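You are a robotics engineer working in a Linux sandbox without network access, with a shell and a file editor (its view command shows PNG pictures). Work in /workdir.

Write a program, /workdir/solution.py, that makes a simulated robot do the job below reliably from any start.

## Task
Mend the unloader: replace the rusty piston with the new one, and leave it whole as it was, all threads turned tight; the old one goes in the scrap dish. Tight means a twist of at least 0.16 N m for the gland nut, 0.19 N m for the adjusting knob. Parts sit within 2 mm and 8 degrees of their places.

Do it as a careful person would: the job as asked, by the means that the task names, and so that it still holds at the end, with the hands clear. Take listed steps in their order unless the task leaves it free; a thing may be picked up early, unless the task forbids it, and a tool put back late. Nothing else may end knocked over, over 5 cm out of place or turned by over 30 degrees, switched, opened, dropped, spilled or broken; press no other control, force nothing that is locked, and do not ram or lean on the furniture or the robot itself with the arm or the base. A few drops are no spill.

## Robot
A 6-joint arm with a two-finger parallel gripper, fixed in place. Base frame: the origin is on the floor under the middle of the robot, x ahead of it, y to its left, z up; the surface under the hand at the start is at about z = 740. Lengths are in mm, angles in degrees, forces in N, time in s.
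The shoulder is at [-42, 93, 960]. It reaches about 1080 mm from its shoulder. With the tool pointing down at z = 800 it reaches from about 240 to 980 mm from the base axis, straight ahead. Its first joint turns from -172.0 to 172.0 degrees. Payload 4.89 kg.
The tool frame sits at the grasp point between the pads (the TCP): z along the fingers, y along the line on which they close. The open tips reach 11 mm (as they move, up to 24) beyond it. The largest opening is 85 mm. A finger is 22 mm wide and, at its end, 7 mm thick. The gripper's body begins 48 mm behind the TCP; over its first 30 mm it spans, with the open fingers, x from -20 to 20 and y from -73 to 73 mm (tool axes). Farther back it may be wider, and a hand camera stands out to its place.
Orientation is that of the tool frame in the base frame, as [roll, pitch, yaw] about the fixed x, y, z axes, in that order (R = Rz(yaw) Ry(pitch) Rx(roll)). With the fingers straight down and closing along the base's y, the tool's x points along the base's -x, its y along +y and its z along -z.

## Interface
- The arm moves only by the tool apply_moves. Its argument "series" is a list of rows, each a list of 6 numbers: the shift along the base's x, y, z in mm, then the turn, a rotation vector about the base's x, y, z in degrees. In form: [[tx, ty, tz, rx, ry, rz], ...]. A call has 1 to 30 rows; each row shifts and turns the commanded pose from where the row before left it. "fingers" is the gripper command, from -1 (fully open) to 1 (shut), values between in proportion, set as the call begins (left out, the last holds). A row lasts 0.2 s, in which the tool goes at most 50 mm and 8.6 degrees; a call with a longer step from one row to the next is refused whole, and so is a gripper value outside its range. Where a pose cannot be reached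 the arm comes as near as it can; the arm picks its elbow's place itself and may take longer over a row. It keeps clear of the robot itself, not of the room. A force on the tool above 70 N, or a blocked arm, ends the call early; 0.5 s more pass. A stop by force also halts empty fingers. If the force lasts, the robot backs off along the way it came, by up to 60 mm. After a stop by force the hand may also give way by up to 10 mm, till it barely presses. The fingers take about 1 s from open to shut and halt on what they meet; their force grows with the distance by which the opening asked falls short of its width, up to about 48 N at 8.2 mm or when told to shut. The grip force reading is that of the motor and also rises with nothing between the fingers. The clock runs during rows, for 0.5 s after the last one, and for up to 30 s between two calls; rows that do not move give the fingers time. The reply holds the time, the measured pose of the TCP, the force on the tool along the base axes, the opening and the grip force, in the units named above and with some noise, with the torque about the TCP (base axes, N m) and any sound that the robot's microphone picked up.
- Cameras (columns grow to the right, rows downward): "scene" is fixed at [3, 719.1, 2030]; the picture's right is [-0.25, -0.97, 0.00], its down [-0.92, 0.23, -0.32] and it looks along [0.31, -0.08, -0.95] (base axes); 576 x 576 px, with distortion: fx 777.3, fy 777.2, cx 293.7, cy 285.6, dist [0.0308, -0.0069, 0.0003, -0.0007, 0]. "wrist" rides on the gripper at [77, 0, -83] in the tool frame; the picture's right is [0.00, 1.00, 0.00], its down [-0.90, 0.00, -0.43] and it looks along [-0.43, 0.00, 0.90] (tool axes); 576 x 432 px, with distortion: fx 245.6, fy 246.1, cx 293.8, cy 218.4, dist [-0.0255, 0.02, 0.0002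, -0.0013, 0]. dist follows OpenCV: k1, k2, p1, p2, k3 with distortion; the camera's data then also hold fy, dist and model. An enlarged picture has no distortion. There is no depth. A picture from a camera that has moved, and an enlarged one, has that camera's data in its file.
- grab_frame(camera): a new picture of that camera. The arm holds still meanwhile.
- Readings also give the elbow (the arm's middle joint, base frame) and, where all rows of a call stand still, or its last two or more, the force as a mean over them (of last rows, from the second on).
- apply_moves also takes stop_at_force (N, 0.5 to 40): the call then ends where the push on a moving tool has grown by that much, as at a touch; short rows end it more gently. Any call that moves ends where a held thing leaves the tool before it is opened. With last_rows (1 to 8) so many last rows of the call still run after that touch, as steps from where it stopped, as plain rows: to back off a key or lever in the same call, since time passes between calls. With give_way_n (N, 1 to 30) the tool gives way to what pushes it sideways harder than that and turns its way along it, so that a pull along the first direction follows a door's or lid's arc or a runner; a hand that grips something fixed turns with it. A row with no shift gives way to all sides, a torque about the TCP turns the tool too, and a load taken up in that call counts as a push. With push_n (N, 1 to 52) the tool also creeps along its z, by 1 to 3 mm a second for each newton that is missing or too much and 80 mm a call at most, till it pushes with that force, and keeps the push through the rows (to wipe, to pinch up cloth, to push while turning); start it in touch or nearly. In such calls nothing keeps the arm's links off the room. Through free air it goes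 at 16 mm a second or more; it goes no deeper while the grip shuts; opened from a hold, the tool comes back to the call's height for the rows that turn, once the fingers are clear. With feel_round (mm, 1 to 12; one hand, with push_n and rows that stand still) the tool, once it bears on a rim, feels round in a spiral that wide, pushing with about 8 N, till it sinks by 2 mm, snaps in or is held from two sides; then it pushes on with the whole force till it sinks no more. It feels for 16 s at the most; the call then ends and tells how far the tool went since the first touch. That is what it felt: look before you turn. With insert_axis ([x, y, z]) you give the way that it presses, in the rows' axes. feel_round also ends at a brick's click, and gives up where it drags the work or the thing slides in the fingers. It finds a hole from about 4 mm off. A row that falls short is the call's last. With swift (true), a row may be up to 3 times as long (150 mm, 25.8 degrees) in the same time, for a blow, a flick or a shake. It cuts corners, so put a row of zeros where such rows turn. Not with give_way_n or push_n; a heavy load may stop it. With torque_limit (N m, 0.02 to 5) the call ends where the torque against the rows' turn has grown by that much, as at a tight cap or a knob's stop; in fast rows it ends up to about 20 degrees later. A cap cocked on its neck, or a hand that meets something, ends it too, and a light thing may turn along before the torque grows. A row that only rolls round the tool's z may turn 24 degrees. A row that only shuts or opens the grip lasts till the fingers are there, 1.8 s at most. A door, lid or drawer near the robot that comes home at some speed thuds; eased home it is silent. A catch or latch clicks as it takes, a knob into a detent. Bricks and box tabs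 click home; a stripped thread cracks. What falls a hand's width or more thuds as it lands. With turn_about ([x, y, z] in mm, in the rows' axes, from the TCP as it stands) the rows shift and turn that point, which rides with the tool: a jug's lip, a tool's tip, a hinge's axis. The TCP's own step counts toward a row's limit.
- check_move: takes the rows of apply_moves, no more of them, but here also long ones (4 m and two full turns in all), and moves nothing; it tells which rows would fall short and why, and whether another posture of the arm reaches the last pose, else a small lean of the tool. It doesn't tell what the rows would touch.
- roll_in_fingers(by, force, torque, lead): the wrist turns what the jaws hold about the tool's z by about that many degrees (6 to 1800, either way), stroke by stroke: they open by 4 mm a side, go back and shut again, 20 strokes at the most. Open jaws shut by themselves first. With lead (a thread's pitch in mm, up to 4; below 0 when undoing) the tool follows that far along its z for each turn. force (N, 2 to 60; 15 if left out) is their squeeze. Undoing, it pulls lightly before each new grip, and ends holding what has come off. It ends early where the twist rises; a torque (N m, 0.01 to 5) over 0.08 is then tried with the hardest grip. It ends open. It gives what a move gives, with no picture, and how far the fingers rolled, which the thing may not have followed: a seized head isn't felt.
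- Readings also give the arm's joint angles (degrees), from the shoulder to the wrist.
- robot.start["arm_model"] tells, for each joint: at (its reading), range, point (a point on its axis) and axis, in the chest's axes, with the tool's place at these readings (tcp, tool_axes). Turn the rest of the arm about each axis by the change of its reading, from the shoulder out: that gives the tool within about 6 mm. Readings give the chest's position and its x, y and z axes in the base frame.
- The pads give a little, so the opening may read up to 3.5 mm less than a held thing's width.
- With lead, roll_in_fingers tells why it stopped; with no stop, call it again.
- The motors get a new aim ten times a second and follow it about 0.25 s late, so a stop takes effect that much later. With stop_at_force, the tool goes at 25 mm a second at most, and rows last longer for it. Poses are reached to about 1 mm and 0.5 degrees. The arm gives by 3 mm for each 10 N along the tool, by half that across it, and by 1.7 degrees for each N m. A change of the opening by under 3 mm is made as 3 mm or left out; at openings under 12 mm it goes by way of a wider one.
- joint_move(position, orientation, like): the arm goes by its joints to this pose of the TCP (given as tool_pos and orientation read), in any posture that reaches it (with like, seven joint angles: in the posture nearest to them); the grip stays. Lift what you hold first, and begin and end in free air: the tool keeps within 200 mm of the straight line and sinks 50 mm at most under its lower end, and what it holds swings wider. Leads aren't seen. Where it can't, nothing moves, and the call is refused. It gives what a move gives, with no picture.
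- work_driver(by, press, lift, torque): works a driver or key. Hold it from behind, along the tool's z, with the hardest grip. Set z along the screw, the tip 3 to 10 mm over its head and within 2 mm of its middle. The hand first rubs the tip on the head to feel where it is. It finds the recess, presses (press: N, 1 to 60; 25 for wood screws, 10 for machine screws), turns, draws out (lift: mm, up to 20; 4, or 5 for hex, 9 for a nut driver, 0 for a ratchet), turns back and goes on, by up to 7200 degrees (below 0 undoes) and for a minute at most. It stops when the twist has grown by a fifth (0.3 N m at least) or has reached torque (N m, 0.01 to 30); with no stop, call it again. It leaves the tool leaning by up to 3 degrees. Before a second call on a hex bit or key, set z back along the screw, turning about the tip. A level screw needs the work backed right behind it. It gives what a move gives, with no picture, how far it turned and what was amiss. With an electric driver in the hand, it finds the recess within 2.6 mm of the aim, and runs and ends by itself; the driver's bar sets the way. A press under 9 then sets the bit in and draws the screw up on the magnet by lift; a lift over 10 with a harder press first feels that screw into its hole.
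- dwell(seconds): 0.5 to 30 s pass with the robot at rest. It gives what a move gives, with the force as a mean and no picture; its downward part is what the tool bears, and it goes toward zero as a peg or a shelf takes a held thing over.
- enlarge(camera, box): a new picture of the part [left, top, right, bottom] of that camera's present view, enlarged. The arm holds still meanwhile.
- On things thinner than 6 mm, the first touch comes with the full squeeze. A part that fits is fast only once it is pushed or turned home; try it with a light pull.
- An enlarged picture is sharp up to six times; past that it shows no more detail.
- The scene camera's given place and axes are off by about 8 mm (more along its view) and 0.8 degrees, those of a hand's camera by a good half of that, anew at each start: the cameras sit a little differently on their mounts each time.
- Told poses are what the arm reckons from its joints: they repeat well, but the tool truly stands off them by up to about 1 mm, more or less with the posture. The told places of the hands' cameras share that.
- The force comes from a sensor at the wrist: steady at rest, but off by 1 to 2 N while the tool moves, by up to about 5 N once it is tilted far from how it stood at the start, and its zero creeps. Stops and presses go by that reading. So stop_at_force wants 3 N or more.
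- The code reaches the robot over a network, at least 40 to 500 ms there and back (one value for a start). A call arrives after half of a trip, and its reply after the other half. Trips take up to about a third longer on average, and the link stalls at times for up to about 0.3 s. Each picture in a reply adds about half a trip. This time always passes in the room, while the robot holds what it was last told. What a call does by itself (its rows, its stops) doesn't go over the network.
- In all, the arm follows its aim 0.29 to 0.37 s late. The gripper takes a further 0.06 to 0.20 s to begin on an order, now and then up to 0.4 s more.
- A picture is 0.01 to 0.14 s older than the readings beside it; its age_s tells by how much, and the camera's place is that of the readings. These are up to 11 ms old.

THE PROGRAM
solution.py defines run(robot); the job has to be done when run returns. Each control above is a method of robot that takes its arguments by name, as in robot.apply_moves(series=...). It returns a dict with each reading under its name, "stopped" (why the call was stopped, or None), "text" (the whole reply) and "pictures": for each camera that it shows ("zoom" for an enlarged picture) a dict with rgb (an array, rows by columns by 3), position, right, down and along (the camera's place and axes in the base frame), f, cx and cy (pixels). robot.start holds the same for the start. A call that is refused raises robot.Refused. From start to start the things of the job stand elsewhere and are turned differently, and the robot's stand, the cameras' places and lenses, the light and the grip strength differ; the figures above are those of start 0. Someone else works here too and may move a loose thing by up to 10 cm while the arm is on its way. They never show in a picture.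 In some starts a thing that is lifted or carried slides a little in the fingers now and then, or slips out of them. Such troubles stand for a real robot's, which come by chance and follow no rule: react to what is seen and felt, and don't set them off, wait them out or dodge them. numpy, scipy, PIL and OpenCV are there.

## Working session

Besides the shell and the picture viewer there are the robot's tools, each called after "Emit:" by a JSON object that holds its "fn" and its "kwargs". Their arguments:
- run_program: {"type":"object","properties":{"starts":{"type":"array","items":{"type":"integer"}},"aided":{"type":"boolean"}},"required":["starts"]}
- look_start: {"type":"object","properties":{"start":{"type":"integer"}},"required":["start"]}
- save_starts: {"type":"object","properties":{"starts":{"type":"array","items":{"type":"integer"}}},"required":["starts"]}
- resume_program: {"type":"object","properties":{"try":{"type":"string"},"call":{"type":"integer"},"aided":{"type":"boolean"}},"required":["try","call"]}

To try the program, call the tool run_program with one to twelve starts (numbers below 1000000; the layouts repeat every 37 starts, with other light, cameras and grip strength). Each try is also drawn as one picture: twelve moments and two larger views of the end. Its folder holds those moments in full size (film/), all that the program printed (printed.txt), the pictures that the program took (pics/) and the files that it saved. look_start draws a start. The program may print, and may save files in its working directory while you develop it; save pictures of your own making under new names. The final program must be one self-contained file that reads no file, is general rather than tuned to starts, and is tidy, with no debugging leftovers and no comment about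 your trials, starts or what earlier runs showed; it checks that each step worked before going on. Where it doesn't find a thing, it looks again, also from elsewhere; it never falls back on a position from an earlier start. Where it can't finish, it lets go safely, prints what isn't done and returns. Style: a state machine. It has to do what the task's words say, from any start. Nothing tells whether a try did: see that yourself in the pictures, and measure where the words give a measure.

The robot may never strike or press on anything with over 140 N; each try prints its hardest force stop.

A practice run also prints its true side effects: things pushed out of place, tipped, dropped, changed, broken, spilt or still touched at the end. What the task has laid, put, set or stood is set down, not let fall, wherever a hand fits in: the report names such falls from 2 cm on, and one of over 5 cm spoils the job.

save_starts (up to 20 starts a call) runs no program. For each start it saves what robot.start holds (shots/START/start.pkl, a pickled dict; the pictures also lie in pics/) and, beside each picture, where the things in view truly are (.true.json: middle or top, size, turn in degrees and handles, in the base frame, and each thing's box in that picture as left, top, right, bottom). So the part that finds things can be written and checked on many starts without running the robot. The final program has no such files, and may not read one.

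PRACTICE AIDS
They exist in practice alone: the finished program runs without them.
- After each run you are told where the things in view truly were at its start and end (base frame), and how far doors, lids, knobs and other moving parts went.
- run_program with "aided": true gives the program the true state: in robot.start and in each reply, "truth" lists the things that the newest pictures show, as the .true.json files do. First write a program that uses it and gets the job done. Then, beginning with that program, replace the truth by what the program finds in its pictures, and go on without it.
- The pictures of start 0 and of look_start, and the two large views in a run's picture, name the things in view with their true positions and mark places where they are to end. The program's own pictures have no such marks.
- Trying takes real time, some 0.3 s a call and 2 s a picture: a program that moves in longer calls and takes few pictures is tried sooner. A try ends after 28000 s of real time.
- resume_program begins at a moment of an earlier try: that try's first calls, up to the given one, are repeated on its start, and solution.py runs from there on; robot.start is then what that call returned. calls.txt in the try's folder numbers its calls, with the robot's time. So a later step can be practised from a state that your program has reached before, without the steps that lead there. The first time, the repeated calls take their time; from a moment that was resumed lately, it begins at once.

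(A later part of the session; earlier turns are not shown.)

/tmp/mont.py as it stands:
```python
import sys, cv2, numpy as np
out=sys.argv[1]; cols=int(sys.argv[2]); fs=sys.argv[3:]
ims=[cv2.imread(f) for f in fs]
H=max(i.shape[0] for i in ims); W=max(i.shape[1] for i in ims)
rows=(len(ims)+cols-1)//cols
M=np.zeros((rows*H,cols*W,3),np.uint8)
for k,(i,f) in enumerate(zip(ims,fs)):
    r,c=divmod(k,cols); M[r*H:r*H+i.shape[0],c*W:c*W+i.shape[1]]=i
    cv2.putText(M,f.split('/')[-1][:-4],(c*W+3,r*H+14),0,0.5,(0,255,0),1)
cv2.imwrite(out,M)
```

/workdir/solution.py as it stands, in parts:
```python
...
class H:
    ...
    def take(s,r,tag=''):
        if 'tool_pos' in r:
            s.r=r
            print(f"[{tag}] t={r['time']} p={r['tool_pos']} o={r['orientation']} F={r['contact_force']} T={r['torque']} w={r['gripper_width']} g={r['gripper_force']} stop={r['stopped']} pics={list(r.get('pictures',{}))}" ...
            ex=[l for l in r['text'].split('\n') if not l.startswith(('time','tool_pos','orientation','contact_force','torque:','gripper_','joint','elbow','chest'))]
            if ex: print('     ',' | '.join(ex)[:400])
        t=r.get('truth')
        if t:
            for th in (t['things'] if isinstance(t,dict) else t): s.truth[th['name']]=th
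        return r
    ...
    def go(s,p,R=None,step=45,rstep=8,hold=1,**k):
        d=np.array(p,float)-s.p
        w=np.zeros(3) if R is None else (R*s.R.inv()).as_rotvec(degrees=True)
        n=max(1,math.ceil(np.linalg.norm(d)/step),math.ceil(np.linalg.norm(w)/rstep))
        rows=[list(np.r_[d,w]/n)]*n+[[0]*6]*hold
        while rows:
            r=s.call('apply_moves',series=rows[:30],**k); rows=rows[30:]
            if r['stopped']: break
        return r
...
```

View /tmp/a.png

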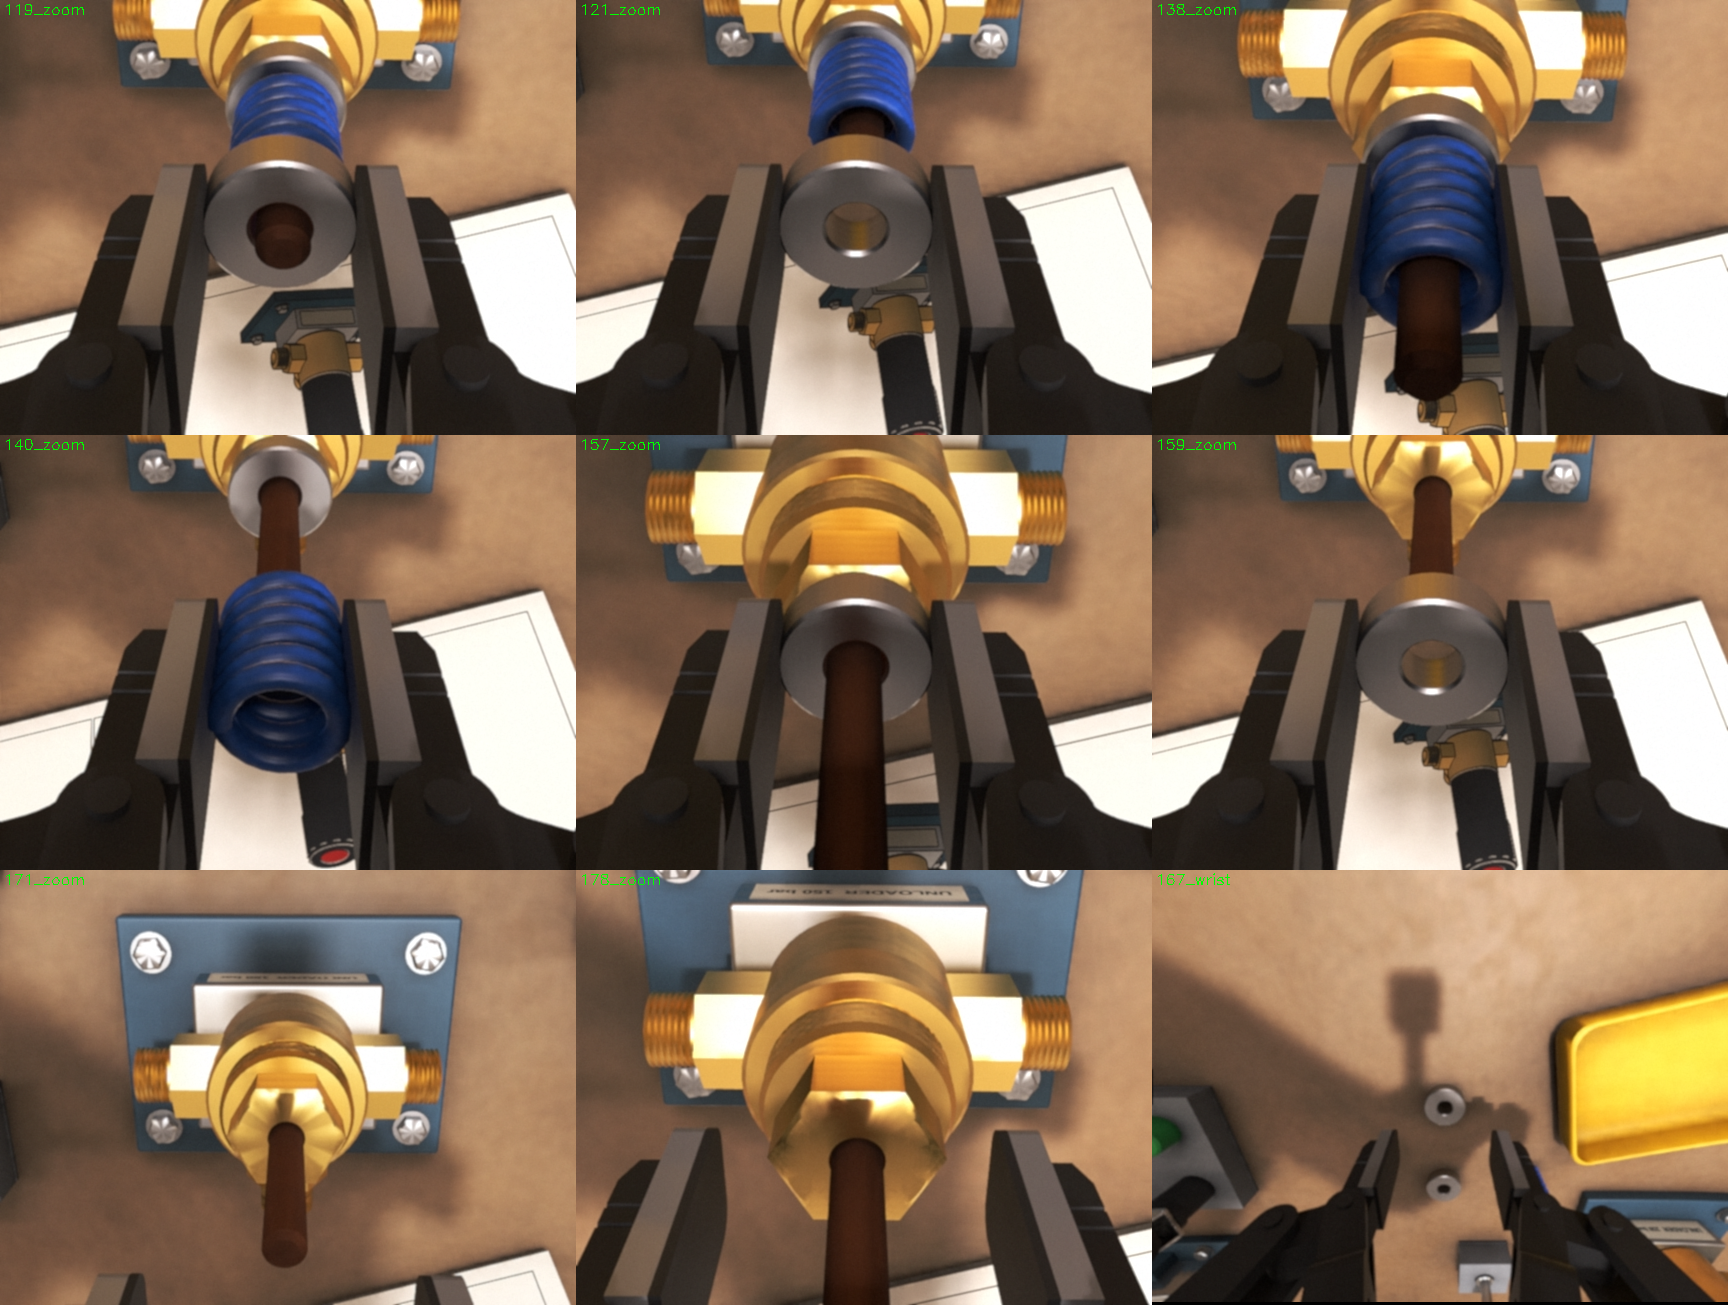

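```bash
cd /workdir; tail -1 runs/006_start0/calls.txt; cat > dev/lib1.py <<'EOF'
import numpy as np, math
from scipy.spatial.transform import Rotation as Rot
np.set_printoptions(precision=2, suppress=True)
def down(yaw):
    return Rot.from_euler('xyz',[180,0,yaw],degrees=True)
class H:
    def __init__(s,robot):
        s.robot=robot; s.r=robot.start; s.truth={}
        s.take(robot.start,'start'); s.sync()
    def sync(s): s.c=s.p; s.C=s.R
    def take(s,r,tag=''):
        s.r=r
        if tag not in('pic','zoom'):
            ex=[l for l in r['text'].split('\n') if not l.startswith(('time','tool_pos','orientation','contact_force','torque:','gripper_','joint','elbow','chest','mean force'))]
            f=r.get('mean force',r['contact_force'])
            print(f"{tag[:5]} {r['time']} p={r['tool_pos']} o={r['orientation']} F={f} T={r['torque']} w={r['gripper_width']} g={r['gripper_force']}",' | '.join(ex)[:s.L].replace('the force on the tool changed by as much as was asked; the commanded pose now lies on the','FORCE'))
        return r
    L=110
    def show(s,r,names):
        for th in r.get('truth') or []:
            if any(k in th['name'] for k in names) : print('   T',th['name'],th.get('centre'),th.get('yaw'),th.get('tilt'),th.get('foot_top_z'))
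    @property
    def p(s): return np.array(s.r['tool_pos'])
    @property
    def R(s): return Rot.from_euler('xyz',s.r['orientation'],degrees=True)
    def call(s,name,**k):
        return s.take(getattr(s.robot,name)(**k),name)
    def rows(s,rows,**k):
        while rows:
            part=rows[:30]; rows=rows[30:]
            r=s.call('apply_moves',series=[list(map(float,x)) for x in part],**k)
            a=np.sum(part,0)
            if r['stopped']:
                d=a[:3]
                if np.linalg.norm(a[3:])>1:
                    w=(s.R*s.C.inv()).as_rotvec(); s.C=Rot.from_rotvec([0,0,w[2]])*s.C; s.c[2]=s.p[2]
                elif np.linalg.norm(d)>0:
                    u=d/np.linalg.norm(d); s.c=s.c+u*((s.p-s.c)@u)
                return r
            s.c=s.c+a[:3]; s.C=Rot.from_rotvec(a[3:],degrees=True)*s.C
        return r
    def go(s,p,R=None,step=45,rstep=8,hold=1,**k):
        d=np.array(p,float)-s.c
        w=np.zeros(3) if R is None else (R*s.C.inv()).as_rotvec(degrees=True)
        n=max(1,math.ceil(np.linalg.norm(d)/step),math.ceil(np.linalg.norm(w)/rstep))
        return s.rows([np.r_[d,w]/n]*n+[np.zeros(6)]*hold,**k)
    def grip(s,w,n=1):
        return s.rows([np.zeros(6)]*n,fingers=float(np.clip(1-2*w/85,-1,1)))
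    def pic(s,names=(),c='wrist'):
        r=s.take(s.robot.grab_frame(camera=c),'pic'); s.show(r,names); return r
    def zoom(s,box,names=(),c='wrist'):
        r=s.take(s.robot.enlarge(camera=c,box=box),'zoom'); s.show(r,names); return r
    def touch(s,d,f=3,step=1.0):
        n=min(30,math.ceil(d/step))
        return s.rows([np.array([0,0,-d/n,0,0,0])]*n,stop_at_force=f)
    def up(s,d,step=10,**k):
        n=math.ceil(abs(d)/step)
        return s.rows([np.array([0,0,d/n,0,0,0])]*n+[np.zeros(6)]*2,**k)
    def spin(s,a,dz=0,step=20,hold=0,**k):
        n=math.ceil(abs(a)/step)
        return s.rows([np.array([0,0,dz/n,0,0,a/n])]*n+[np.zeros(6)]*hold,**k)
EOF
cat dev/lib1.py > solution.py; cat >> solution.py <<'EOF'
def run(robot):
    h=H(robot)
    D=down(180)
    h.spin(-90)
    h.go([455,730,848.5],down(90))
    h.zoom([220,200,370,350],['nut'])
    h.grip(18,2)
    for i in range(8): h.spin(2,hold=2)
    h.spin(284,284/360*1.5,hold=2)
    for k in range(6):
        h.zoom([220,200,370,350],['nut','rusty'])
        z=h.c[2]
        h.up(2.5,step=1)
        f=h.r['mean force'][2]
        if f>-2.5: break
        h.up(-2.5)
        h.grip(42,1)
        h.spin(-300,step=23)
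        h.grip(18,2)
        h.spin(300,1.25,step=20,hold=2)
    h.up(8,2,stop_at_force=8)
    h.zoom([220,200,370,350],['nut','rusty'])
EOF
```

```text
158 523.2 s enlarge
```

Emit:
{"fn": "resume_program", "kwargs": {"try": "006_start0", "call": 158, "aided": true}}

```text
start 0: the program ran to its end; ended at 596 s after 38 calls; force stops 0; side effects: ul gland is still touched; picture: runs/007_start0/film.png
truly, at the start (base frame, mm): new piston middle [495.0, 595.0, 790.0], turned -90.0 degrees; adjusting knob middle [455.0, 730.0, 853.0], turned -90.0 degrees; scrap top [304.0, 699.0, 744.0], turned 103.0 degrees; swivel castor middle [389.0, 386.0, 790.0], turned -90.0 degrees; green nozzle middle [341.0, 389.0, 757.0], turned -90.0 degrees; yellow nozzle middle [341.0, 343.0, 757.0], turned -90.0 degrees; height spacer middle [389.0, 343.0, 764.0], turned -90.0 degrees; quick coupler middle [389.0, 297.0, 775.0], turned -90.0 degrees; jet strainer middle [341.0, 297.0, 756.0], turned -90.0 degrees; quick coupler middle [389.0, 251.0, 775.0], turned -90.0 degrees; jet strainer middle [341.0, 251.0, 756.0], turned -90.0 degrees; scrap dish middle [304.0, 699.0, 752.0], turned 103.0 degrees
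truly, at the end (base frame, mm): new piston middle [495.0, 595.0, 790.0], turned -90.0 degrees; spring washer middle [330.0, 560.0, 744.0], turned -90.0 degrees; valve spring middle [391.0, 621.0, 755.0], turned -90.0 degrees; spring washer middle [400.0, 560.0, 744.0], turned -90.0 degrees; gland nut middle [455.0, 730.0, 842.0], turned 30.0 degrees; adjusting knob middle [401.0, 856.0, 783.0], turned -103.0 degrees; rusty piston middle [455.0, 730.0, 843.0], turned -90.0 degrees; scrap top [304.0, 699.0, 744.0], turned 103.0 degrees; scrap dish middle [304.0, 699.0, 752.0], turned 103.0 degrees; valve leaflet middle [703.0, 672.0, 873.0], turned -72.0 degrees; swivel castor middle [389.0, 386.0, 790.0], turned -90.0 degrees; green nozzle middle [341.0, 389.0, 757.0], turned -90.0 degrees; nozzle pack middle [485.0, 1095.0, 749.0], turned 0.0 degrees; grease tin middle [375.0, 1095.0, 749.0], turned -90.0 degrees; height spacer middle [389.0, 343.0, 764.0], turned -90.0 degrees; yellow nozzle middle [341.0, 343.0, 757.0], turned -90.0 degrees
0.01, 0.01] w=42.1 g=0.1 
apply 554.5 p=[454.6, 730.1, 850.2] o=[-179.8, 0.4, 89.9] F=[-0.1, 0.4, -0.2] T=[-0.07, -0.04, 0.02] w=42.1 g=0.0 
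apply 556.3 p=[454.7, 730.1, 850.3] o=[-179.9, 0.4, 89.9] F=[-0.12, 0.32, -0.09] T=[-0.09, -0.08, 0.02] w=31.3 g=47.5 
apply 560.6 p=[454.8, 730.2, 851.4] o=[-179.9, 0.4, 29.7] F=[-0.13, 0.35, -0.16] T=[-0.07, -0.04, 0.0] w=31.3 g=47.8 
   T gland nut [455.0, 730.0, 829.0] 150.0 0 [820.0, 839.0]
   T rusty piston [455.0, 730.0, 843.0] -90.0 0 [795.0, 890.0]
apply 562.9 p=[454.8, 730.2, 851.4] o=[-179.9, 0.4, 29.7] F=[0.17, 0.35, -5.32] T=[-0.02, -0.01, 0.0] w=31.3 g=48.1 
apply 564.5 p=[454.8, 730.2, 851.4] o=[-179.9, 0.4, 29.7] F=[-0.44, -0.47, -1.72] T=[-0.07, -0.04, 0.01] w=31.3 g=48.2 
apply 566.2 p=[454.8, 730.2, 851.5] o=[-179.9, 0.4, 29.7] F=[-0.09, 0.21, -0.36] T=[-0.06, -0.04, 0.0] w=42.1 g=0.0 
apply 569.9 p=[454.6, 730.1, 851.2] o=[180.0, 0.1, 89.7] F=[-0.4, 0.5, -0.3] T=[-0.08, -0.08, 0.0] w=42.1 g=0.1 
apply 571.6 p=[454.7, 730.1, 851.5] o=[180.0, 0.1, 89.8] F=[-0.04, 0.6, 0.14] T=[-0.08, -0.05, 0.01] w=31.3 g=48.2 
apply 576.0 p=[454.5, 730.3, 852.9] o=[-180.0, 0.3, 29.8] F=[0.03, 0.5, 0.22] T=[-0.05, 0.02, -0.01] w=31.3 g=47.8 
   T gland nut [455.0, 730.0, 830.0] 90.0 0 [821.0, 840.0]
   T rusty piston [455.0, 730.0, 843.0] -90.0 0 [795.0, 890.0]
apply 578.3 p=[454.5, 730.3, 852.9] o=[-180.0, 0.4, 29.8] F=[0.18, 0.38, -5.1] T=[-0.04, -0.01, 0.01] w=31.3 g=47.9 
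apply 579.8 p=[454.5, 730.3, 852.9] o=[-180.0, 0.4, 29.8] F=[-0.43, -0.41, -1.49] T=[-0.07, 0.01, 0.0] w=31.3 g=47.5 
apply 581.3 p=[454.5, 730.3, 852.9] o=[-180.0, 0.4, 29.8] F=[-0.07, 0.32, -0.12] T=[-0.04, -0.01, -0.01] w=42.1 g=0.0 
apply 585.0 p=[454.4, 730.3, 852.9] o=[-179.8, 0.5, 89.8] F=[0.2, 0.5, -0.3] T=[-0.06, 0.01, 0.0] w=42.1 g=0.0 
apply 586.8 p=[454.5, 730.3, 853.0] o=[-179.8, 0.5, 89.9] F=[0.42, 0.54, -0.15] T=[-0.07, -0.02, -0.01] w=31.3 g=47.3 
apply 591.1 p=[454.9, 730.3, 854.3] o=[-179.5, 0.2, 29.7] F=[0.13, 0.44, -0.59] T=[-0.01, 0.0, 0.0] w=31.3 g=47.9 
   T gland nut [455.0, 730.0, 832.0] 30.0 0 [822.0, 841.0]
   T rusty piston [455.0, 730.0, 843.0] -90.0 0 [795.0, 890.0]
apply 593.4 p=[454.6, 730.1, 856.7] o=[-179.5, 0.2, 29.7] F=[0.17, 0.48, -0.9] T=[-0.04, 0.03, 0.02] w=31.3 g=48.2 
apply 595.5 p=[454.5, 730.0, 864.6] o=[-179.5, 0.2, 29.7] F=[-0.13, 0.44, -0.65] T=[-0.07, -0.02, 0.0] w=31.3 g=48.1 
   T gland nut [455.0, 730.0, 842.0] 30.0 0 [833.0, 852.0]
   T rusty piston [455.0, 730.0, 843.0] -90.0 0 [795.0, 890.0]
```

```bash
cd /workdir; head -20 runs/007_start0/printed.txt | cut -c1-200;  python3 /tmp/mont.py /tmp/a.png 3 $(ls runs/007_start0/pics/*zoom.png | tail -6 | sed -n '1p;2p;6p'); tail -1 runs/007_start0/calls.txt
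```

```text
start 523.2 p=[455.2, 730.1, 859.8] o=[179.8, -0.2, -179.7] F=[-0.3, 0.2, -0.3] T=[-0.02, -0.05, 0.0] w=44.9 g=0.0 2.89 times; it has an f, cx and cy of its own
apply 525.3 p=[454.9, 730.1, 859.6] o=[-180.0, 0.2, 90.2] F=[-0.1, 0.6, 0.3] T=[-0.06, 0.0, 0.01] w=44.9 g=0.0 
apply 526.6 p=[455.0, 730.2, 848.7] o=[179.9, 0.2, 90.2] F=[-0.4, 0.7, 0.3] T=[-0.08, -0.07, 0.01] w=44.9 g=0.0 
   T gland nut [455.0, 730.0, 827.0] -90.0 0 [817.0, 836.0]
apply 528.9 p=[454.6, 730.2, 848.9] o=[180.0, 0.2, 89.7] F=[-0.62, 0.56, 0.19] T=[-0.07, -0.03, 0.01] w=31.3 g=48.0 
apply 530.5 p=[454.6, 730.2, 848.9] o=[180.0, 0.2, 91.3] F=[-0.3, 0.51, -0.09] T=[-0.04, -0.07, -0.29] w=31.3 g=47.7 
apply 532.0 p=[454.6, 730.2, 848.9] o=[180.0, 0.2, 93.4] F=[-0.17, 0.9, 0.19] T=[-0.11, -0.04, -0.27] w=31.3 g=48.1 
apply 533.5 p=[454.6, 730.2, 848.9] o=[180.0, 0.2, 95.3] F=[-0.37, 0.32, 0.18] T=[-0.06, -0.03, -0.28] w=31.3 g=47.0 
apply 535.1 p=[454.6, 730.2, 848.9] o=[-180.0, 0.2, 97.5] F=[-0.09, 0.39, -0.16] T=[-0.05, 0.0, -0.25] w=31.3 g=47.2 
apply 536.6 p=[454.6, 730.2, 848.9] o=[-180.0, 0.2, 99.7] F=[-0.4, 0.42, -0.07] T=[-0.08, -0.09, -0.21] w=31.3 g=47.9 
apply 538.1 p=[454.6, 730.2, 848.9] o=[180.0, 0.2, 101.3] F=[-0.03, 0.45, -0.01] T=[-0.09, 0.0, -0.2] w=31.3 g=48.1 
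apply 539.6 p=[454.6, 730.2, 848.9] o=[-180.0, 0.2, 103.5] F=[-0.21, 0.49, 0.18] T=[-0.05, -0.04, -0.16] w=31.3 g=47.9 
apply 541.2 p=[454.6, 730.2, 848.9] o=[180.0, 0.2, 105.8] F=[-0.5, 0.51, 0.16] T=[-0.08, -0.06, -0.15] w=31.3 g=48.4 
apply 545.5 p=[454.7, 730.1, 850.1] o=[180.0, 0.3, 29.9] F=[-0.16, 0.36, 0.05] T=[-0.08, -0.02, 0.0] w=31.3 g=48.1 
   T gland nut [455.0, 730.0, 828.0] -150.0 0 [818.0, 837.0]
   T rusty piston [455.0, 730.0, 843.0] -90.0 0 [795.0, 890.0]
apply 547.8 p=[454.7, 730.1, 850.1] o=[180.0, 0.3, 29.9] F=[0.06, 0.59, -5.05] T=[-0.07, 0.0, 0.01] w=31.3 g=47.3 
apply 549.3 p=[454.7, 730.1, 850.1] o=[180.0, 0.3, 29.9] F=[-0.61, -0.28, -1.53] T=[-0.11, -0.01, 0.01] w=31.3 g=47.8 
apply 550.8 p=[454.7, 730.1, 850.2] o=[180.0, 0.3, 29.9] F=[-0.15, 0.51, -0.06] T=[-0.1, -0.01, 0.01] w=42.1 g=0.1 
apply 554.5 p=[454.6, 730.1, 850.2] o=[-179.8, 0.4, 89.9] F=[-0.1, 0.4, -0.2] T=[-0.07, -0.04, 0.02] w=42.1 g=0.0 
196 595.8 s enlarge
```

View /tmp/a.png

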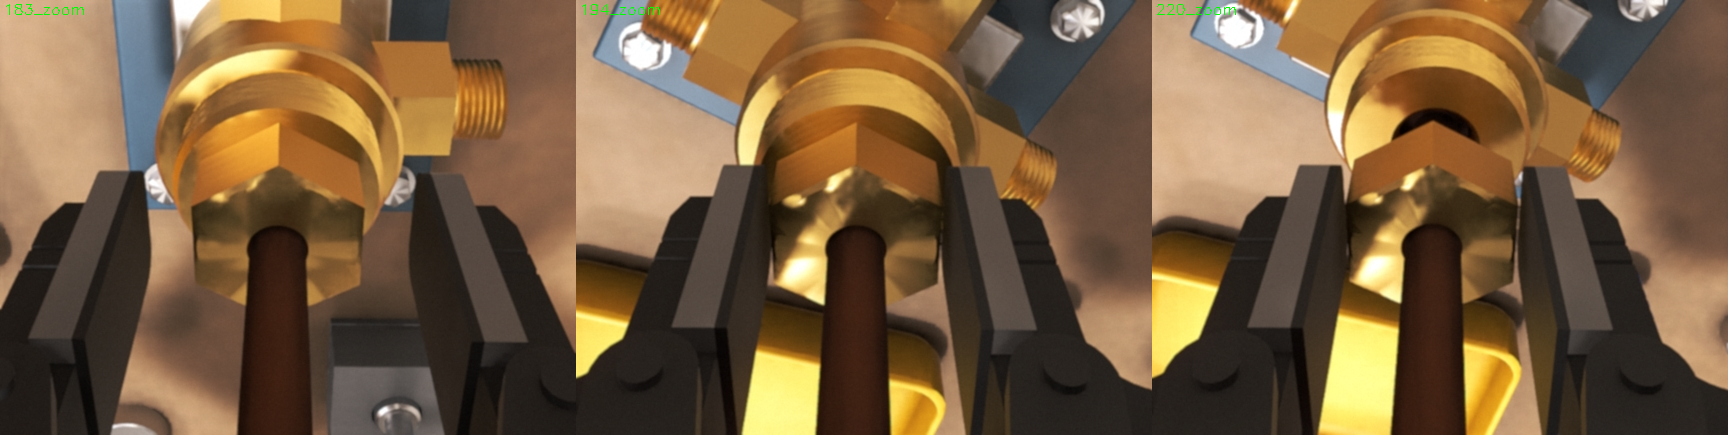

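```bash
cd /workdir; cat dev/lib1.py > solution.py; cat >> solution.py <<'EOF'
def tilt(yaw,a):
    return down(yaw)*Rot.from_euler('y',a,degrees=True)
def run(robot):
    h=H(robot)
    h.go([455,730,866],down(30))
    h.up(60,step=6)
    h.spin(-210)
    h.go([270,560,926],down(180))
    h.go([270,560,780],down(180))
    h.touch(15)
    h.grip(45,2)
    h.up(40,20)
    h.zoom([220,160,370,310],['nut'])
    h.go([270,560,930],down(180))
    h.go([455,730,930],down(180))
    h.zoom([220,130,370,280],['rusty'])
    T=tilt(180,-45)
    print(T.as_matrix())
    if T.as_matrix()[0,2]<0: T=tilt(180,45)
    z=T.as_matrix()[:,2]
    g=np.array([455,730,872])-z*13
    h.go(g+[0,0,45],T)
    h.go(g,T)
    h.grip(0,2)
    h.pic(['rusty'])
    h.up(40,3,stop_at_force=20)
    h.pic(['rusty'])
    print(h.r['joint angles'])
    h.go([330,720,930],tilt(190,0))
    a=45 if np.allclose(T.as_matrix(),tilt(180,45).as_matrix()) else -45
    T2=tilt(283,-a*30/45)
    h.go([304,699,900],T2)
    print(h.r['joint angles'])
    h.pic(['rusty']);h.pic(['rusty'],'scene')
EOF
```

```text
(no output)
```

Emit:
{"fn": "resume_program", "kwargs": {"try": "007_start0", "call": 196, "aided": true}}

```text
start 0: the program crashed; ended at 630 s after 18 calls; force stops 0; side effects: ul worn is still touched; picture: runs/008_start0/film.png
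truly, at the start (base frame, mm): new piston middle [495.0, 595.0, 790.0], turned -90.0 degrees; adjusting knob middle [455.0, 730.0, 853.0], turned -90.0 degrees; scrap top [304.0, 699.0, 744.0], turned 103.0 degrees; swivel castor middle [389.0, 386.0, 790.0], turned -90.0 degrees; green nozzle middle [341.0, 389.0, 757.0], turned -90.0 degrees; yellow nozzle middle [341.0, 343.0, 757.0], turned -90.0 degrees; height spacer middle [389.0, 343.0, 764.0], turned -90.0 degrees; quick coupler middle [389.0, 297.0, 775.0], turned -90.0 degrees; jet strainer middle [341.0, 297.0, 756.0], turned -90.0 degrees; quick coupler middle [389.0, 251.0, 775.0], turned -90.0 degrees; jet strainer middle [341.0, 251.0, 756.0], turned -90.0 degrees; scrap dish middle [304.0, 699.0, 752.0], turned 103.0 degrees
truly, at the end (base frame, mm): new piston middle [495.0, 595.0, 790.0], turned -90.0 degrees; spring washer middle [330.0, 560.0, 744.0], turned -90.0 degrees; gland nut middle [270.0, 560.0, 749.0], turned -180.0 degrees; adjusting knob middle [401.0, 856.0, 783.0], turned -103.0 degrees; rusty piston middle [455.0, 730.0, 883.0], turned -90.0 degrees; scrap dish middle [304.0, 699.0, 752.0], turned 103.0 degrees; valve leaflet middle [703.0, 672.0, 873.0], turned -72.0 degrees; green nozzle middle [341.0, 389.0, 757.0], turned -90.0 degrees; nozzle pack middle [485.0, 1095.0, 749.0], turned 0.0 degrees; grease tin middle [375.0, 1095.0, 749.0], turned -90.0 degrees; yellow nozzle middle [341.0, 343.0, 757.0], turned -90.0 degrees
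.8 p=[454.6, 730.3, 864.6] o=[-179.5, 0.2, 29.7] F=[-0.3, 0.5, -0.7] T=[-0.06, -0.05, 0.0] w=31.3 g=47.7 2.89 times; it has an f, cx and cy of its own
apply 597.2 p=[455.3, 729.9, 866.0] o=[179.8, 0.3, 30.2] F=[-0.6, 0.7, -0.7] T=[-0.09, -0.09, 0.0] w=31.3 g=47.8 
apply 600.6 p=[455.0, 730.3, 925.5] o=[179.8, 0.2, 30.2] F=[-0.27, 0.4, -0.94] T=[-0.04, -0.07, -0.01] w=31.3 g=47.7 
apply 603.7 p=[455.0, 730.2, 926.1] o=[179.7, 0.1, -179.6] F=[-0.5, 0.7, -0.2] T=[-0.11, -0.09, 0.01] w=31.3 g=48.0 
apply 606.0 p=[270.0, 560.0, 925.7] o=[179.7, 0.1, -179.6] F=[0.3, 0.7, -0.8] T=[-0.08, 0.04, -0.01] w=31.3 g=47.7 
apply 608.0 p=[270.5, 560.1, 779.6] o=[179.7, 0.0, -179.6] F=[0.0, 0.4, -0.6] T=[-0.04, 0.0, 0.02] w=31.3 g=48.1 
apply 610.9 p=[270.2, 559.7, 772.0] o=[179.7, 0.1, -179.6] F=[0.0, 0.5, 0.6] T=[-0.05, -0.04, 0.01] w=31.3 g=47.5 stopped in row 11: FORCE r
apply 612.6 p=[270.2, 559.7, 772.0] o=[179.7, 0.1, -179.6] F=[-0.17, 0.53, 0.65] T=[-0.06, 0.0, 0.01] w=45.3 g=0.0 
apply 614.4 p=[270.1, 559.8, 812.2] o=[179.7, 0.1, -179.6] F=[-0.41, 0.23, -0.31] T=[-0.09, -0.08, -0.01] w=45.3 g=0.1 
   T gland nut [270.0, 560.0, 749.0] -180.0 0 [740.0, 759.0]
apply 616.6 p=[269.8, 559.9, 929.9] o=[179.7, 0.1, -179.6] F=[-0.9, 0.7, -0.4] T=[-0.07, -0.13, 0.01] w=45.3 g=0.0 
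apply 618.9 p=[454.7, 729.8, 929.9] o=[179.8, 0.0, -179.6] F=[-0.2, 0.6, 0.0] T=[-0.08, -0.04, 0.01] w=45.3 g=0.1 
   T rusty piston [455.0, 730.0, 843.0] -90.0 0 [795.0, 890.0]
[[-0.71  0.    0.71]
 [ 0.    1.   -0.  ]
 [-0.71  0.   -0.71]]
apply 621.7 p=[446.4, 730.3, 926.2] o=[179.6, 45.1, -179.9] F=[-0.5, 0.2, 0.0] T=[-0.02, -0.09, -0.03] w=45.3 g=0.0 
apply 623.0 p=[446.0, 730.2, 881.7] o=[179.6, 45.1, -179.9] F=[-0.6, -0.1, 0.2] T=[0.0, -0.11, 0.01] w=45.3 g=0.1 
apply 625.1 p=[445.7, 729.3, 881.2] o=[179.6, 45.1, -180.0] F=[-0.68, 0.16, 0.06] T=[-0.01, -0.14, -0.02] w=8.7 g=48.3 
   T rusty piston [455.0, 730.0, 843.0] -90.0 0 [795.0, 890.0]
apply 629.6 p=[446.0, 729.9, 921.8] o=[179.6, 45.1, -179.9] F=[-0.91, 0.3, -0.83] T=[-0.04, -0.16, -0.06] w=8.7 g=47.8 
   T rusty piston [455.0, 730.0, 883.0] -90.0 0 [835.0, 931.0]
Traceback (most recent call last):
  File "solution.py", line 89, in run
    print(h.r['joint angles'])
          ~~~^^^^^^^^^^^^^^^^
KeyError: 'joint angles'
```

```bash
cd /workdir; tail -1 runs/008_start0/calls.txt; cat dev/lib1.py > solution.py; cat >> solution.py <<'EOF'
def tilt(yaw,a):
    return down(yaw)*Rot.from_euler('y',a,degrees=True)
def run(robot):
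    h=H(robot)
    h.go([330,720,930],tilt(190,0))
    T2=tilt(283,32)
    h.go([304,699,900],T2)
    print(h.r['joint angles'])
    h.pic(['rusty']);h.pic(['rusty'],'scene')
    g=np.array([304,699,800])+np.array([np.cos(np.radians(283)),np.sin(np.radians(283)),0])*(-27)-T2.as_matrix()[:,2]*13
    h.go(g,T2)
    h.pic(['rusty']);h.pic(['rusty'],'scene')
    h.touch(40,3,1.5)
    h.pic(['rusty'])
    h.grip(25,2)
    h.pic(['rusty'])
    h.up(100,30)
    h.pic(['rusty'])
    D=down(180)
    h.go([400,620,930],D)
    h.go([495,595,880],D)
    h.zoom([220,130,370,280],['new'])
    h.go([495,595,835],D)
    h.grip(0,2)
    h.zoom([220,170,370,320],['new'])
    h.up(30,3,stop_at_force=20)
    h.pic(['new'])
    h.zoom([220,130,370,280],['new'])
    h.up(70,30)
    h.go([455,730,935],D)
    h.zoom([220,130,370,280],['new'])
    for off in (0,1,2,3):
        print('off',off)
        h.go([455+off,730,919],D)
        h.touch(30,5,1.2)
        h.pic(['new'])
        h.go([455+off,730,919],D)
        h.pic(['new'])
EOF
```

```text
214 629.9 s grab_frame
```

Emit:
{"fn": "resume_program", "kwargs": {"try": "008_start0", "call": 214, "aided": true}}

```text
start 0: the program ran to its end; ended at 703 s after 45 calls; force stops 0; side effects: ul piston is still touched; picture: runs/009_start0/film.png
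truly, at the start (base frame, mm): new piston middle [495.0, 595.0, 790.0], turned -90.0 degrees; adjusting knob middle [455.0, 730.0, 853.0], turned -90.0 degrees; scrap top [304.0, 699.0, 744.0], turned 103.0 degrees; swivel castor middle [389.0, 386.0, 790.0], turned -90.0 degrees; green nozzle middle [341.0, 389.0, 757.0], turned -90.0 degrees; yellow nozzle middle [341.0, 343.0, 757.0], turned -90.0 degrees; height spacer middle [389.0, 343.0, 764.0], turned -90.0 degrees; quick coupler middle [389.0, 297.0, 775.0], turned -90.0 degrees; jet strainer middle [341.0, 297.0, 756.0], turned -90.0 degrees; quick coupler middle [389.0, 251.0, 775.0], turned -90.0 degrees; jet strainer middle [341.0, 251.0, 756.0], turned -90.0 degrees; scrap dish middle [304.0, 699.0, 752.0], turned 103.0 degrees
truly, at the end (base frame, mm): new piston middle [456.0, 730.0, 874.0], turned -90.0 degrees; spring washer middle [330.0, 560.0, 744.0], turned -90.0 degrees; valve spring middle [391.0, 621.0, 755.0], turned -90.0 degrees; spring washer middle [400.0, 560.0, 744.0], turned -90.0 degrees; gland nut middle [270.0, 560.0, 749.0], turned -180.0 degrees; adjusting knob middle [401.0, 856.0, 783.0], turned -103.0 degrees; rusty piston middle [301.0, 699.0, 750.0], turned 14.0 degrees; scrap top [304.0, 698.0, 744.0], turned 103.0 degrees; scrap dish middle [304.0, 698.0, 752.0], turned 103.0 degrees; valve leaflet middle [703.0, 672.0, 873.0], turned -72.0 degrees; swivel castor middle [389.0, 386.0, 790.0], turned -90.0 degrees; green nozzle middle [341.0, 389.0, 757.0], turned -90.0 degrees; nozzle pack middle [485.0, 1095.0, 749.0], turned 0.0 degrees; grease tin middle [375.0, 1095.0, 749.0], turned -90.0 degrees; height spacer middle [389.0, 343.0, 764.0], turned -90.0 degrees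; yellow nozzle middle [341.0, 343.0, 757.0], turned -90.0 degrees
90.0 0 [743.0, 838.0]
apply 663.2 p=[495.1, 595.2, 864.8] o=[-179.8, 0.0, -179.7] F=[-0.22, 0.19, -0.85] T=[0.01, -0.05, 0.0] w=8.7 g=47.7 
   T new piston [494.0, 595.0, 820.0] -90.0 0 [772.0, 867.0]
   T new piston [494.0, 595.0, 820.0] -90.0 0 [772.0, 867.0]
apply 666.0 p=[495.0, 595.1, 935.1] o=[-179.8, 0.0, -179.7] F=[-0.43, 0.16, -0.62] T=[-0.02, -0.03, -0.02] w=8.7 g=47.5 
apply 667.9 p=[455.0, 730.0, 935.2] o=[-179.8, 0.0, -179.7] F=[-0.4, 0.2, -0.8] T=[-0.01, -0.07, 0.0] w=8.7 g=47.8 
   T new piston [454.0, 730.0, 890.0] -90.0 0 [843.0, 938.0]
off 0
apply 669.6 p=[455.0, 730.3, 918.5] o=[-179.8, 0.0, -179.7] F=[-0.6, 0.4, -0.1] T=[-0.05, -0.08, 0.03] w=8.7 g=47.6 
apply 675.5 p=[455.0, 730.4, 888.9] o=[-179.8, 0.0, -179.7] F=[-0.2, 0.2, -0.4] T=[-0.02, -0.05, 0.02] w=8.7 g=47.9 
   T new piston [454.0, 730.0, 844.0] -90.0 0 [796.0, 891.0]
apply 677.2 p=[455.2, 730.7, 919.2] o=[-179.8, 0.0, -179.7] F=[-0.5, 0.4, -0.6] T=[-0.05, -0.08, 0.01] w=8.7 g=47.8 
   T new piston [454.0, 730.0, 874.0] -90.0 0 [827.0, 922.0]
off 1
apply 679.0 p=[456.2, 730.3, 918.7] o=[-179.8, 0.0, -179.7] F=[-0.5, 0.2, -0.8] T=[-0.04, -0.08, 0.01] w=8.7 g=48.3 
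apply 684.9 p=[455.9, 730.4, 888.8] o=[-179.8, 0.0, -179.7] F=[-0.9, 0.3, -0.6] T=[-0.04, -0.15, 0.01] w=8.7 g=47.5 
   T new piston [455.0, 730.0, 844.0] -90.0 0 [796.0, 892.0]
apply 686.6 p=[456.2, 730.5, 919.0] o=[-179.8, 0.0, -179.7] F=[-0.4, 0.3, -1.2] T=[-0.02, -0.06, 0.01] w=8.7 g=47.6 
   T new piston [455.0, 730.0, 874.0] -90.0 0 [826.0, 921.0]
off 2
apply 688.4 p=[457.1, 730.4, 918.6] o=[-179.8, 0.0, -179.7] F=[-0.5, 0.4, -0.9] T=[-0.03, -0.07, 0.0] w=8.7 g=47.4 
apply 694.5 p=[457.0, 730.0, 889.5] o=[-179.9, -0.2, -179.7] F=[-2.2, 0.6, 0.0] T=[0.02, 0.13, 0.02] w=8.7 g=48.0 
   T new piston [456.0, 730.0, 845.0] -90.0 1 [797.0, 892.0]
apply 696.2 p=[457.4, 730.1, 919.1] o=[-179.8, 0.0, -179.7] F=[-0.5, 0.5, -0.9] T=[-0.06, -0.09, -0.01] w=8.7 g=48.0 
   T new piston [456.0, 730.0, 874.0] -90.0 1 [826.0, 921.0]
off 3
apply 697.9 p=[458.4, 729.9, 918.5] o=[-179.8, 0.0, -179.7] F=[-0.4, 0.2, -0.7] T=[-0.03, -0.05, 0.0] w=8.7 g=47.9 
apply 700.5 p=[458.2, 730.1, 912.9] o=[-179.9, -0.2, -179.7] F=[-0.4, 0.4, -1.0] T=[-0.05, -0.05, 0.0] w=8.7 g=47.8 stopped in row 9: FORCE ro
   T new piston [456.0, 730.0, 868.0] -90.0 2 [820.0, 916.0]
apply 702.2 p=[457.8, 730.2, 919.2] o=[-179.9, -0.2, -179.7] F=[-0.6, 0.1, -1.1] T=[-0.02, -0.1, -0.01] w=8.7 g=47.8 
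   T new piston [456.0, 730.0, 874.0] -90.0 2 [826.0, 922.0]
```

```bash
cd /workdir; cat runs/009_start0/printed.txt | cut -c1-200 | head -42;  python3 /tmp/mont.py /tmp/a.png 4 $(ls runs/009_start0/pics/*.png | tail -20 | head -12); tail -1 runs/009_start0/calls.txt
```

```text
start 629.9 p=[446.0, 730.1, 921.6] o=[179.6, 45.1, -179.9] F=[-0.9, 0.4, -0.7] T=[-0.03, -0.16, -0.05] w=8.7 g=47.7 taken
apply 632.4 p=[330.1, 719.9, 930.8] o=[-179.8, -0.1, -169.7] F=[-0.2, 0.8, -0.5] T=[-0.1, -0.04, 0.0] w=8.7 g=47.8 
apply 636.1 p=[304.0, 699.1, 900.1] o=[180.0, -32.0, -76.7] F=[0.2, -0.8, -0.4] T=[0.13, 0.02, 0.01] w=8.7 g=47.7 
[66.3, 58.1, 0.0, 36.9, 68.5, 108.6, -32.6]
   T rusty piston [313.0, 664.0, 883.0] 13.0 77 [865.0, 901.0]
   T rusty piston [313.0, 664.0, 883.0] 13.0 77 [865.0, 901.0]
apply 638.7 p=[296.5, 731.8, 811.3] o=[180.0, -32.0, -76.7] F=[0.0, -0.1, 0.2] T=[0.08, 0.0, 0.03] w=8.7 g=47.8 
   T rusty piston [305.0, 697.0, 794.0] 13.0 77 [776.0, 812.0]
   T rusty piston [305.0, 697.0, 794.0] 13.0 77 [776.0, 812.0]
apply 645.2 p=[297.1, 731.9, 778.4] o=[-180.0, -32.1, -76.7] F=[-0.2, -0.5, 1.4] T=[0.01, -0.04, 0.03] w=8.7 g=48.0 stopped in row 25: FORCE r
   T rusty piston [305.0, 697.0, 762.0] 13.0 77 [744.0, 780.0]
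apply 647.3 p=[297.1, 731.9, 778.5] o=[-180.0, -32.1, -76.7] F=[-0.26, -0.38, 0.71] T=[0.06, -0.03, 0.03] w=25.5 g=0.0 
   T rusty piston [301.0, 699.0, 750.0] 14.0 92 [738.0, 763.0]
apply 649.9 p=[296.9, 731.8, 878.2] o=[-180.0, -32.1, -76.7] F=[-0.09, -0.96, 0.72] T=[0.08, 0.0, 0.01] w=25.5 g=0.1 
   T rusty piston [301.0, 699.0, 750.0] 14.0 92 [738.0, 763.0]
apply 654.2 p=[400.7, 619.8, 929.8] o=[-179.8, 0.0, -179.8] F=[0.1, 0.9, -0.5] T=[-0.12, -0.01, 0.02] w=25.5 g=0.0 
apply 655.9 p=[495.5, 594.8, 879.6] o=[-179.8, 0.0, -179.8] F=[-0.6, 0.2, -0.3] T=[-0.04, -0.09, 0.02] w=25.5 g=0.1 
   T new piston [495.0, 595.0, 790.0] -90.0 0 [743.0, 838.0]
apply 657.6 p=[495.5, 595.4, 835.3] o=[-179.8, 0.0, -179.7] F=[-0.5, 0.3, 0.2] T=[-0.02, -0.09, 0.01] w=25.5 g=0.0 
apply 659.5 p=[495.5, 595.4, 835.5] o=[-179.9, 0.0, -179.7] F=[-0.55, 0.43, 0.14] T=[-0.04, -0.09, 0.02] w=8.7 g=47.8 
   T new piston [495.0, 595.0, 791.0] -90.0 0 [743.0, 838.0]
apply 663.2 p=[495.1, 595.2, 864.8] o=[-179.8, 0.0, -179.7] F=[-0.22, 0.19, -0.85] T=[0.01, -0.05, 0.0] w=8.7 g=47.7 
   T new piston [494.0, 595.0, 820.0] -90.0 0 [772.0, 867.0]
   T new piston [494.0, 595.0, 820.0] -90.0 0 [772.0, 867.0]
apply 666.0 p=[495.0, 595.1, 935.1] o=[-179.8, 0.0, -179.7] F=[-0.43, 0.16, -0.62] T=[-0.02, -0.03, -0.02] w=8.7 g=47.5 
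apply 667.9 p=[455.0, 730.0, 935.2] o=[-179.8, 0.0, -179.7] F=[-0.4, 0.2, -0.8] T=[-0.01, -0.07, 0.0] w=8.7 g=47.8 
   T new piston [454.0, 730.0, 890.0] -90.0 0 [843.0, 938.0]
off 0
apply 669.6 p=[455.0, 730.3, 918.5] o=[-179.8, 0.0, -179.7] F=[-0.6, 0.4, -0.1] T=[-0.05, -0.08, 0.03] w=8.7 g=47.6 
apply 675.5 p=[455.0, 730.4, 888.9] o=[-179.8, 0.0, -179.7] F=[-0.2, 0.2, -0.4] T=[-0.02, -0.05, 0.02] w=8.7 g=47.9 
   T new piston [454.0, 730.0, 844.0] -90.0 0 [796.0, 891.0]
apply 677.2 p=[455.2, 730.7, 919.2] o=[-179.8, 0.0, -179.7] F=[-0.5, 0.4, -0.6] T=[-0.05, -0.08, 0.01] w=8.7 g=47.8 
   T new piston [454.0, 730.0, 874.0] -90.0 0 [827.0, 922.0]
off 1
apply 679.0 p=[456.2, 730.3, 918.7] o=[-179.8, 0.0, -179.7] F=[-0.5, 0.2, -0.8] T=[-0.04, -0.08, 0.01] w=8.7 g=48.3 
apply 684.9 p=[455.9, 730.4, 888.8] o=[-179.8, 0.0, -179.7] F=[-0.9, 0.3, -0.6] T=[-0.04, -0.15, 0.01] w=8.7 g=47.5 
   T new piston [455.0, 730.0, 844.0] -90.0 0 [796.0, 892.0]
apply 686.6 p=[456.2, 730.5, 919.0] o=[-179.8, 0.0, -179.7] F=[-0.4, 0.3, -1.2] T=[-0.02, -0.06, 0.01] w=8.7 g=47.6 
   T new piston [455.0, 730.0, 874.0] -90.0 0 [826.0, 921.0]
off 2
apply 688.4 p=[457.1, 730.4, 918.6] o=[-179.8, 0.0, -179.7] F=[-0.5, 0.4, -0.9] T=[-0.03, -0.07, 0.0] w=8.7 g=47.4 
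apply 694.5 p=[457.0, 730.0, 889.5] o=[-179.9, -0.2, -179.7] F=[-2.2, 0.6, 0.0] T=[0.02, 0.13, 0.02] w=8.7 g=48.0 
259 702.5 s grab_frame
```

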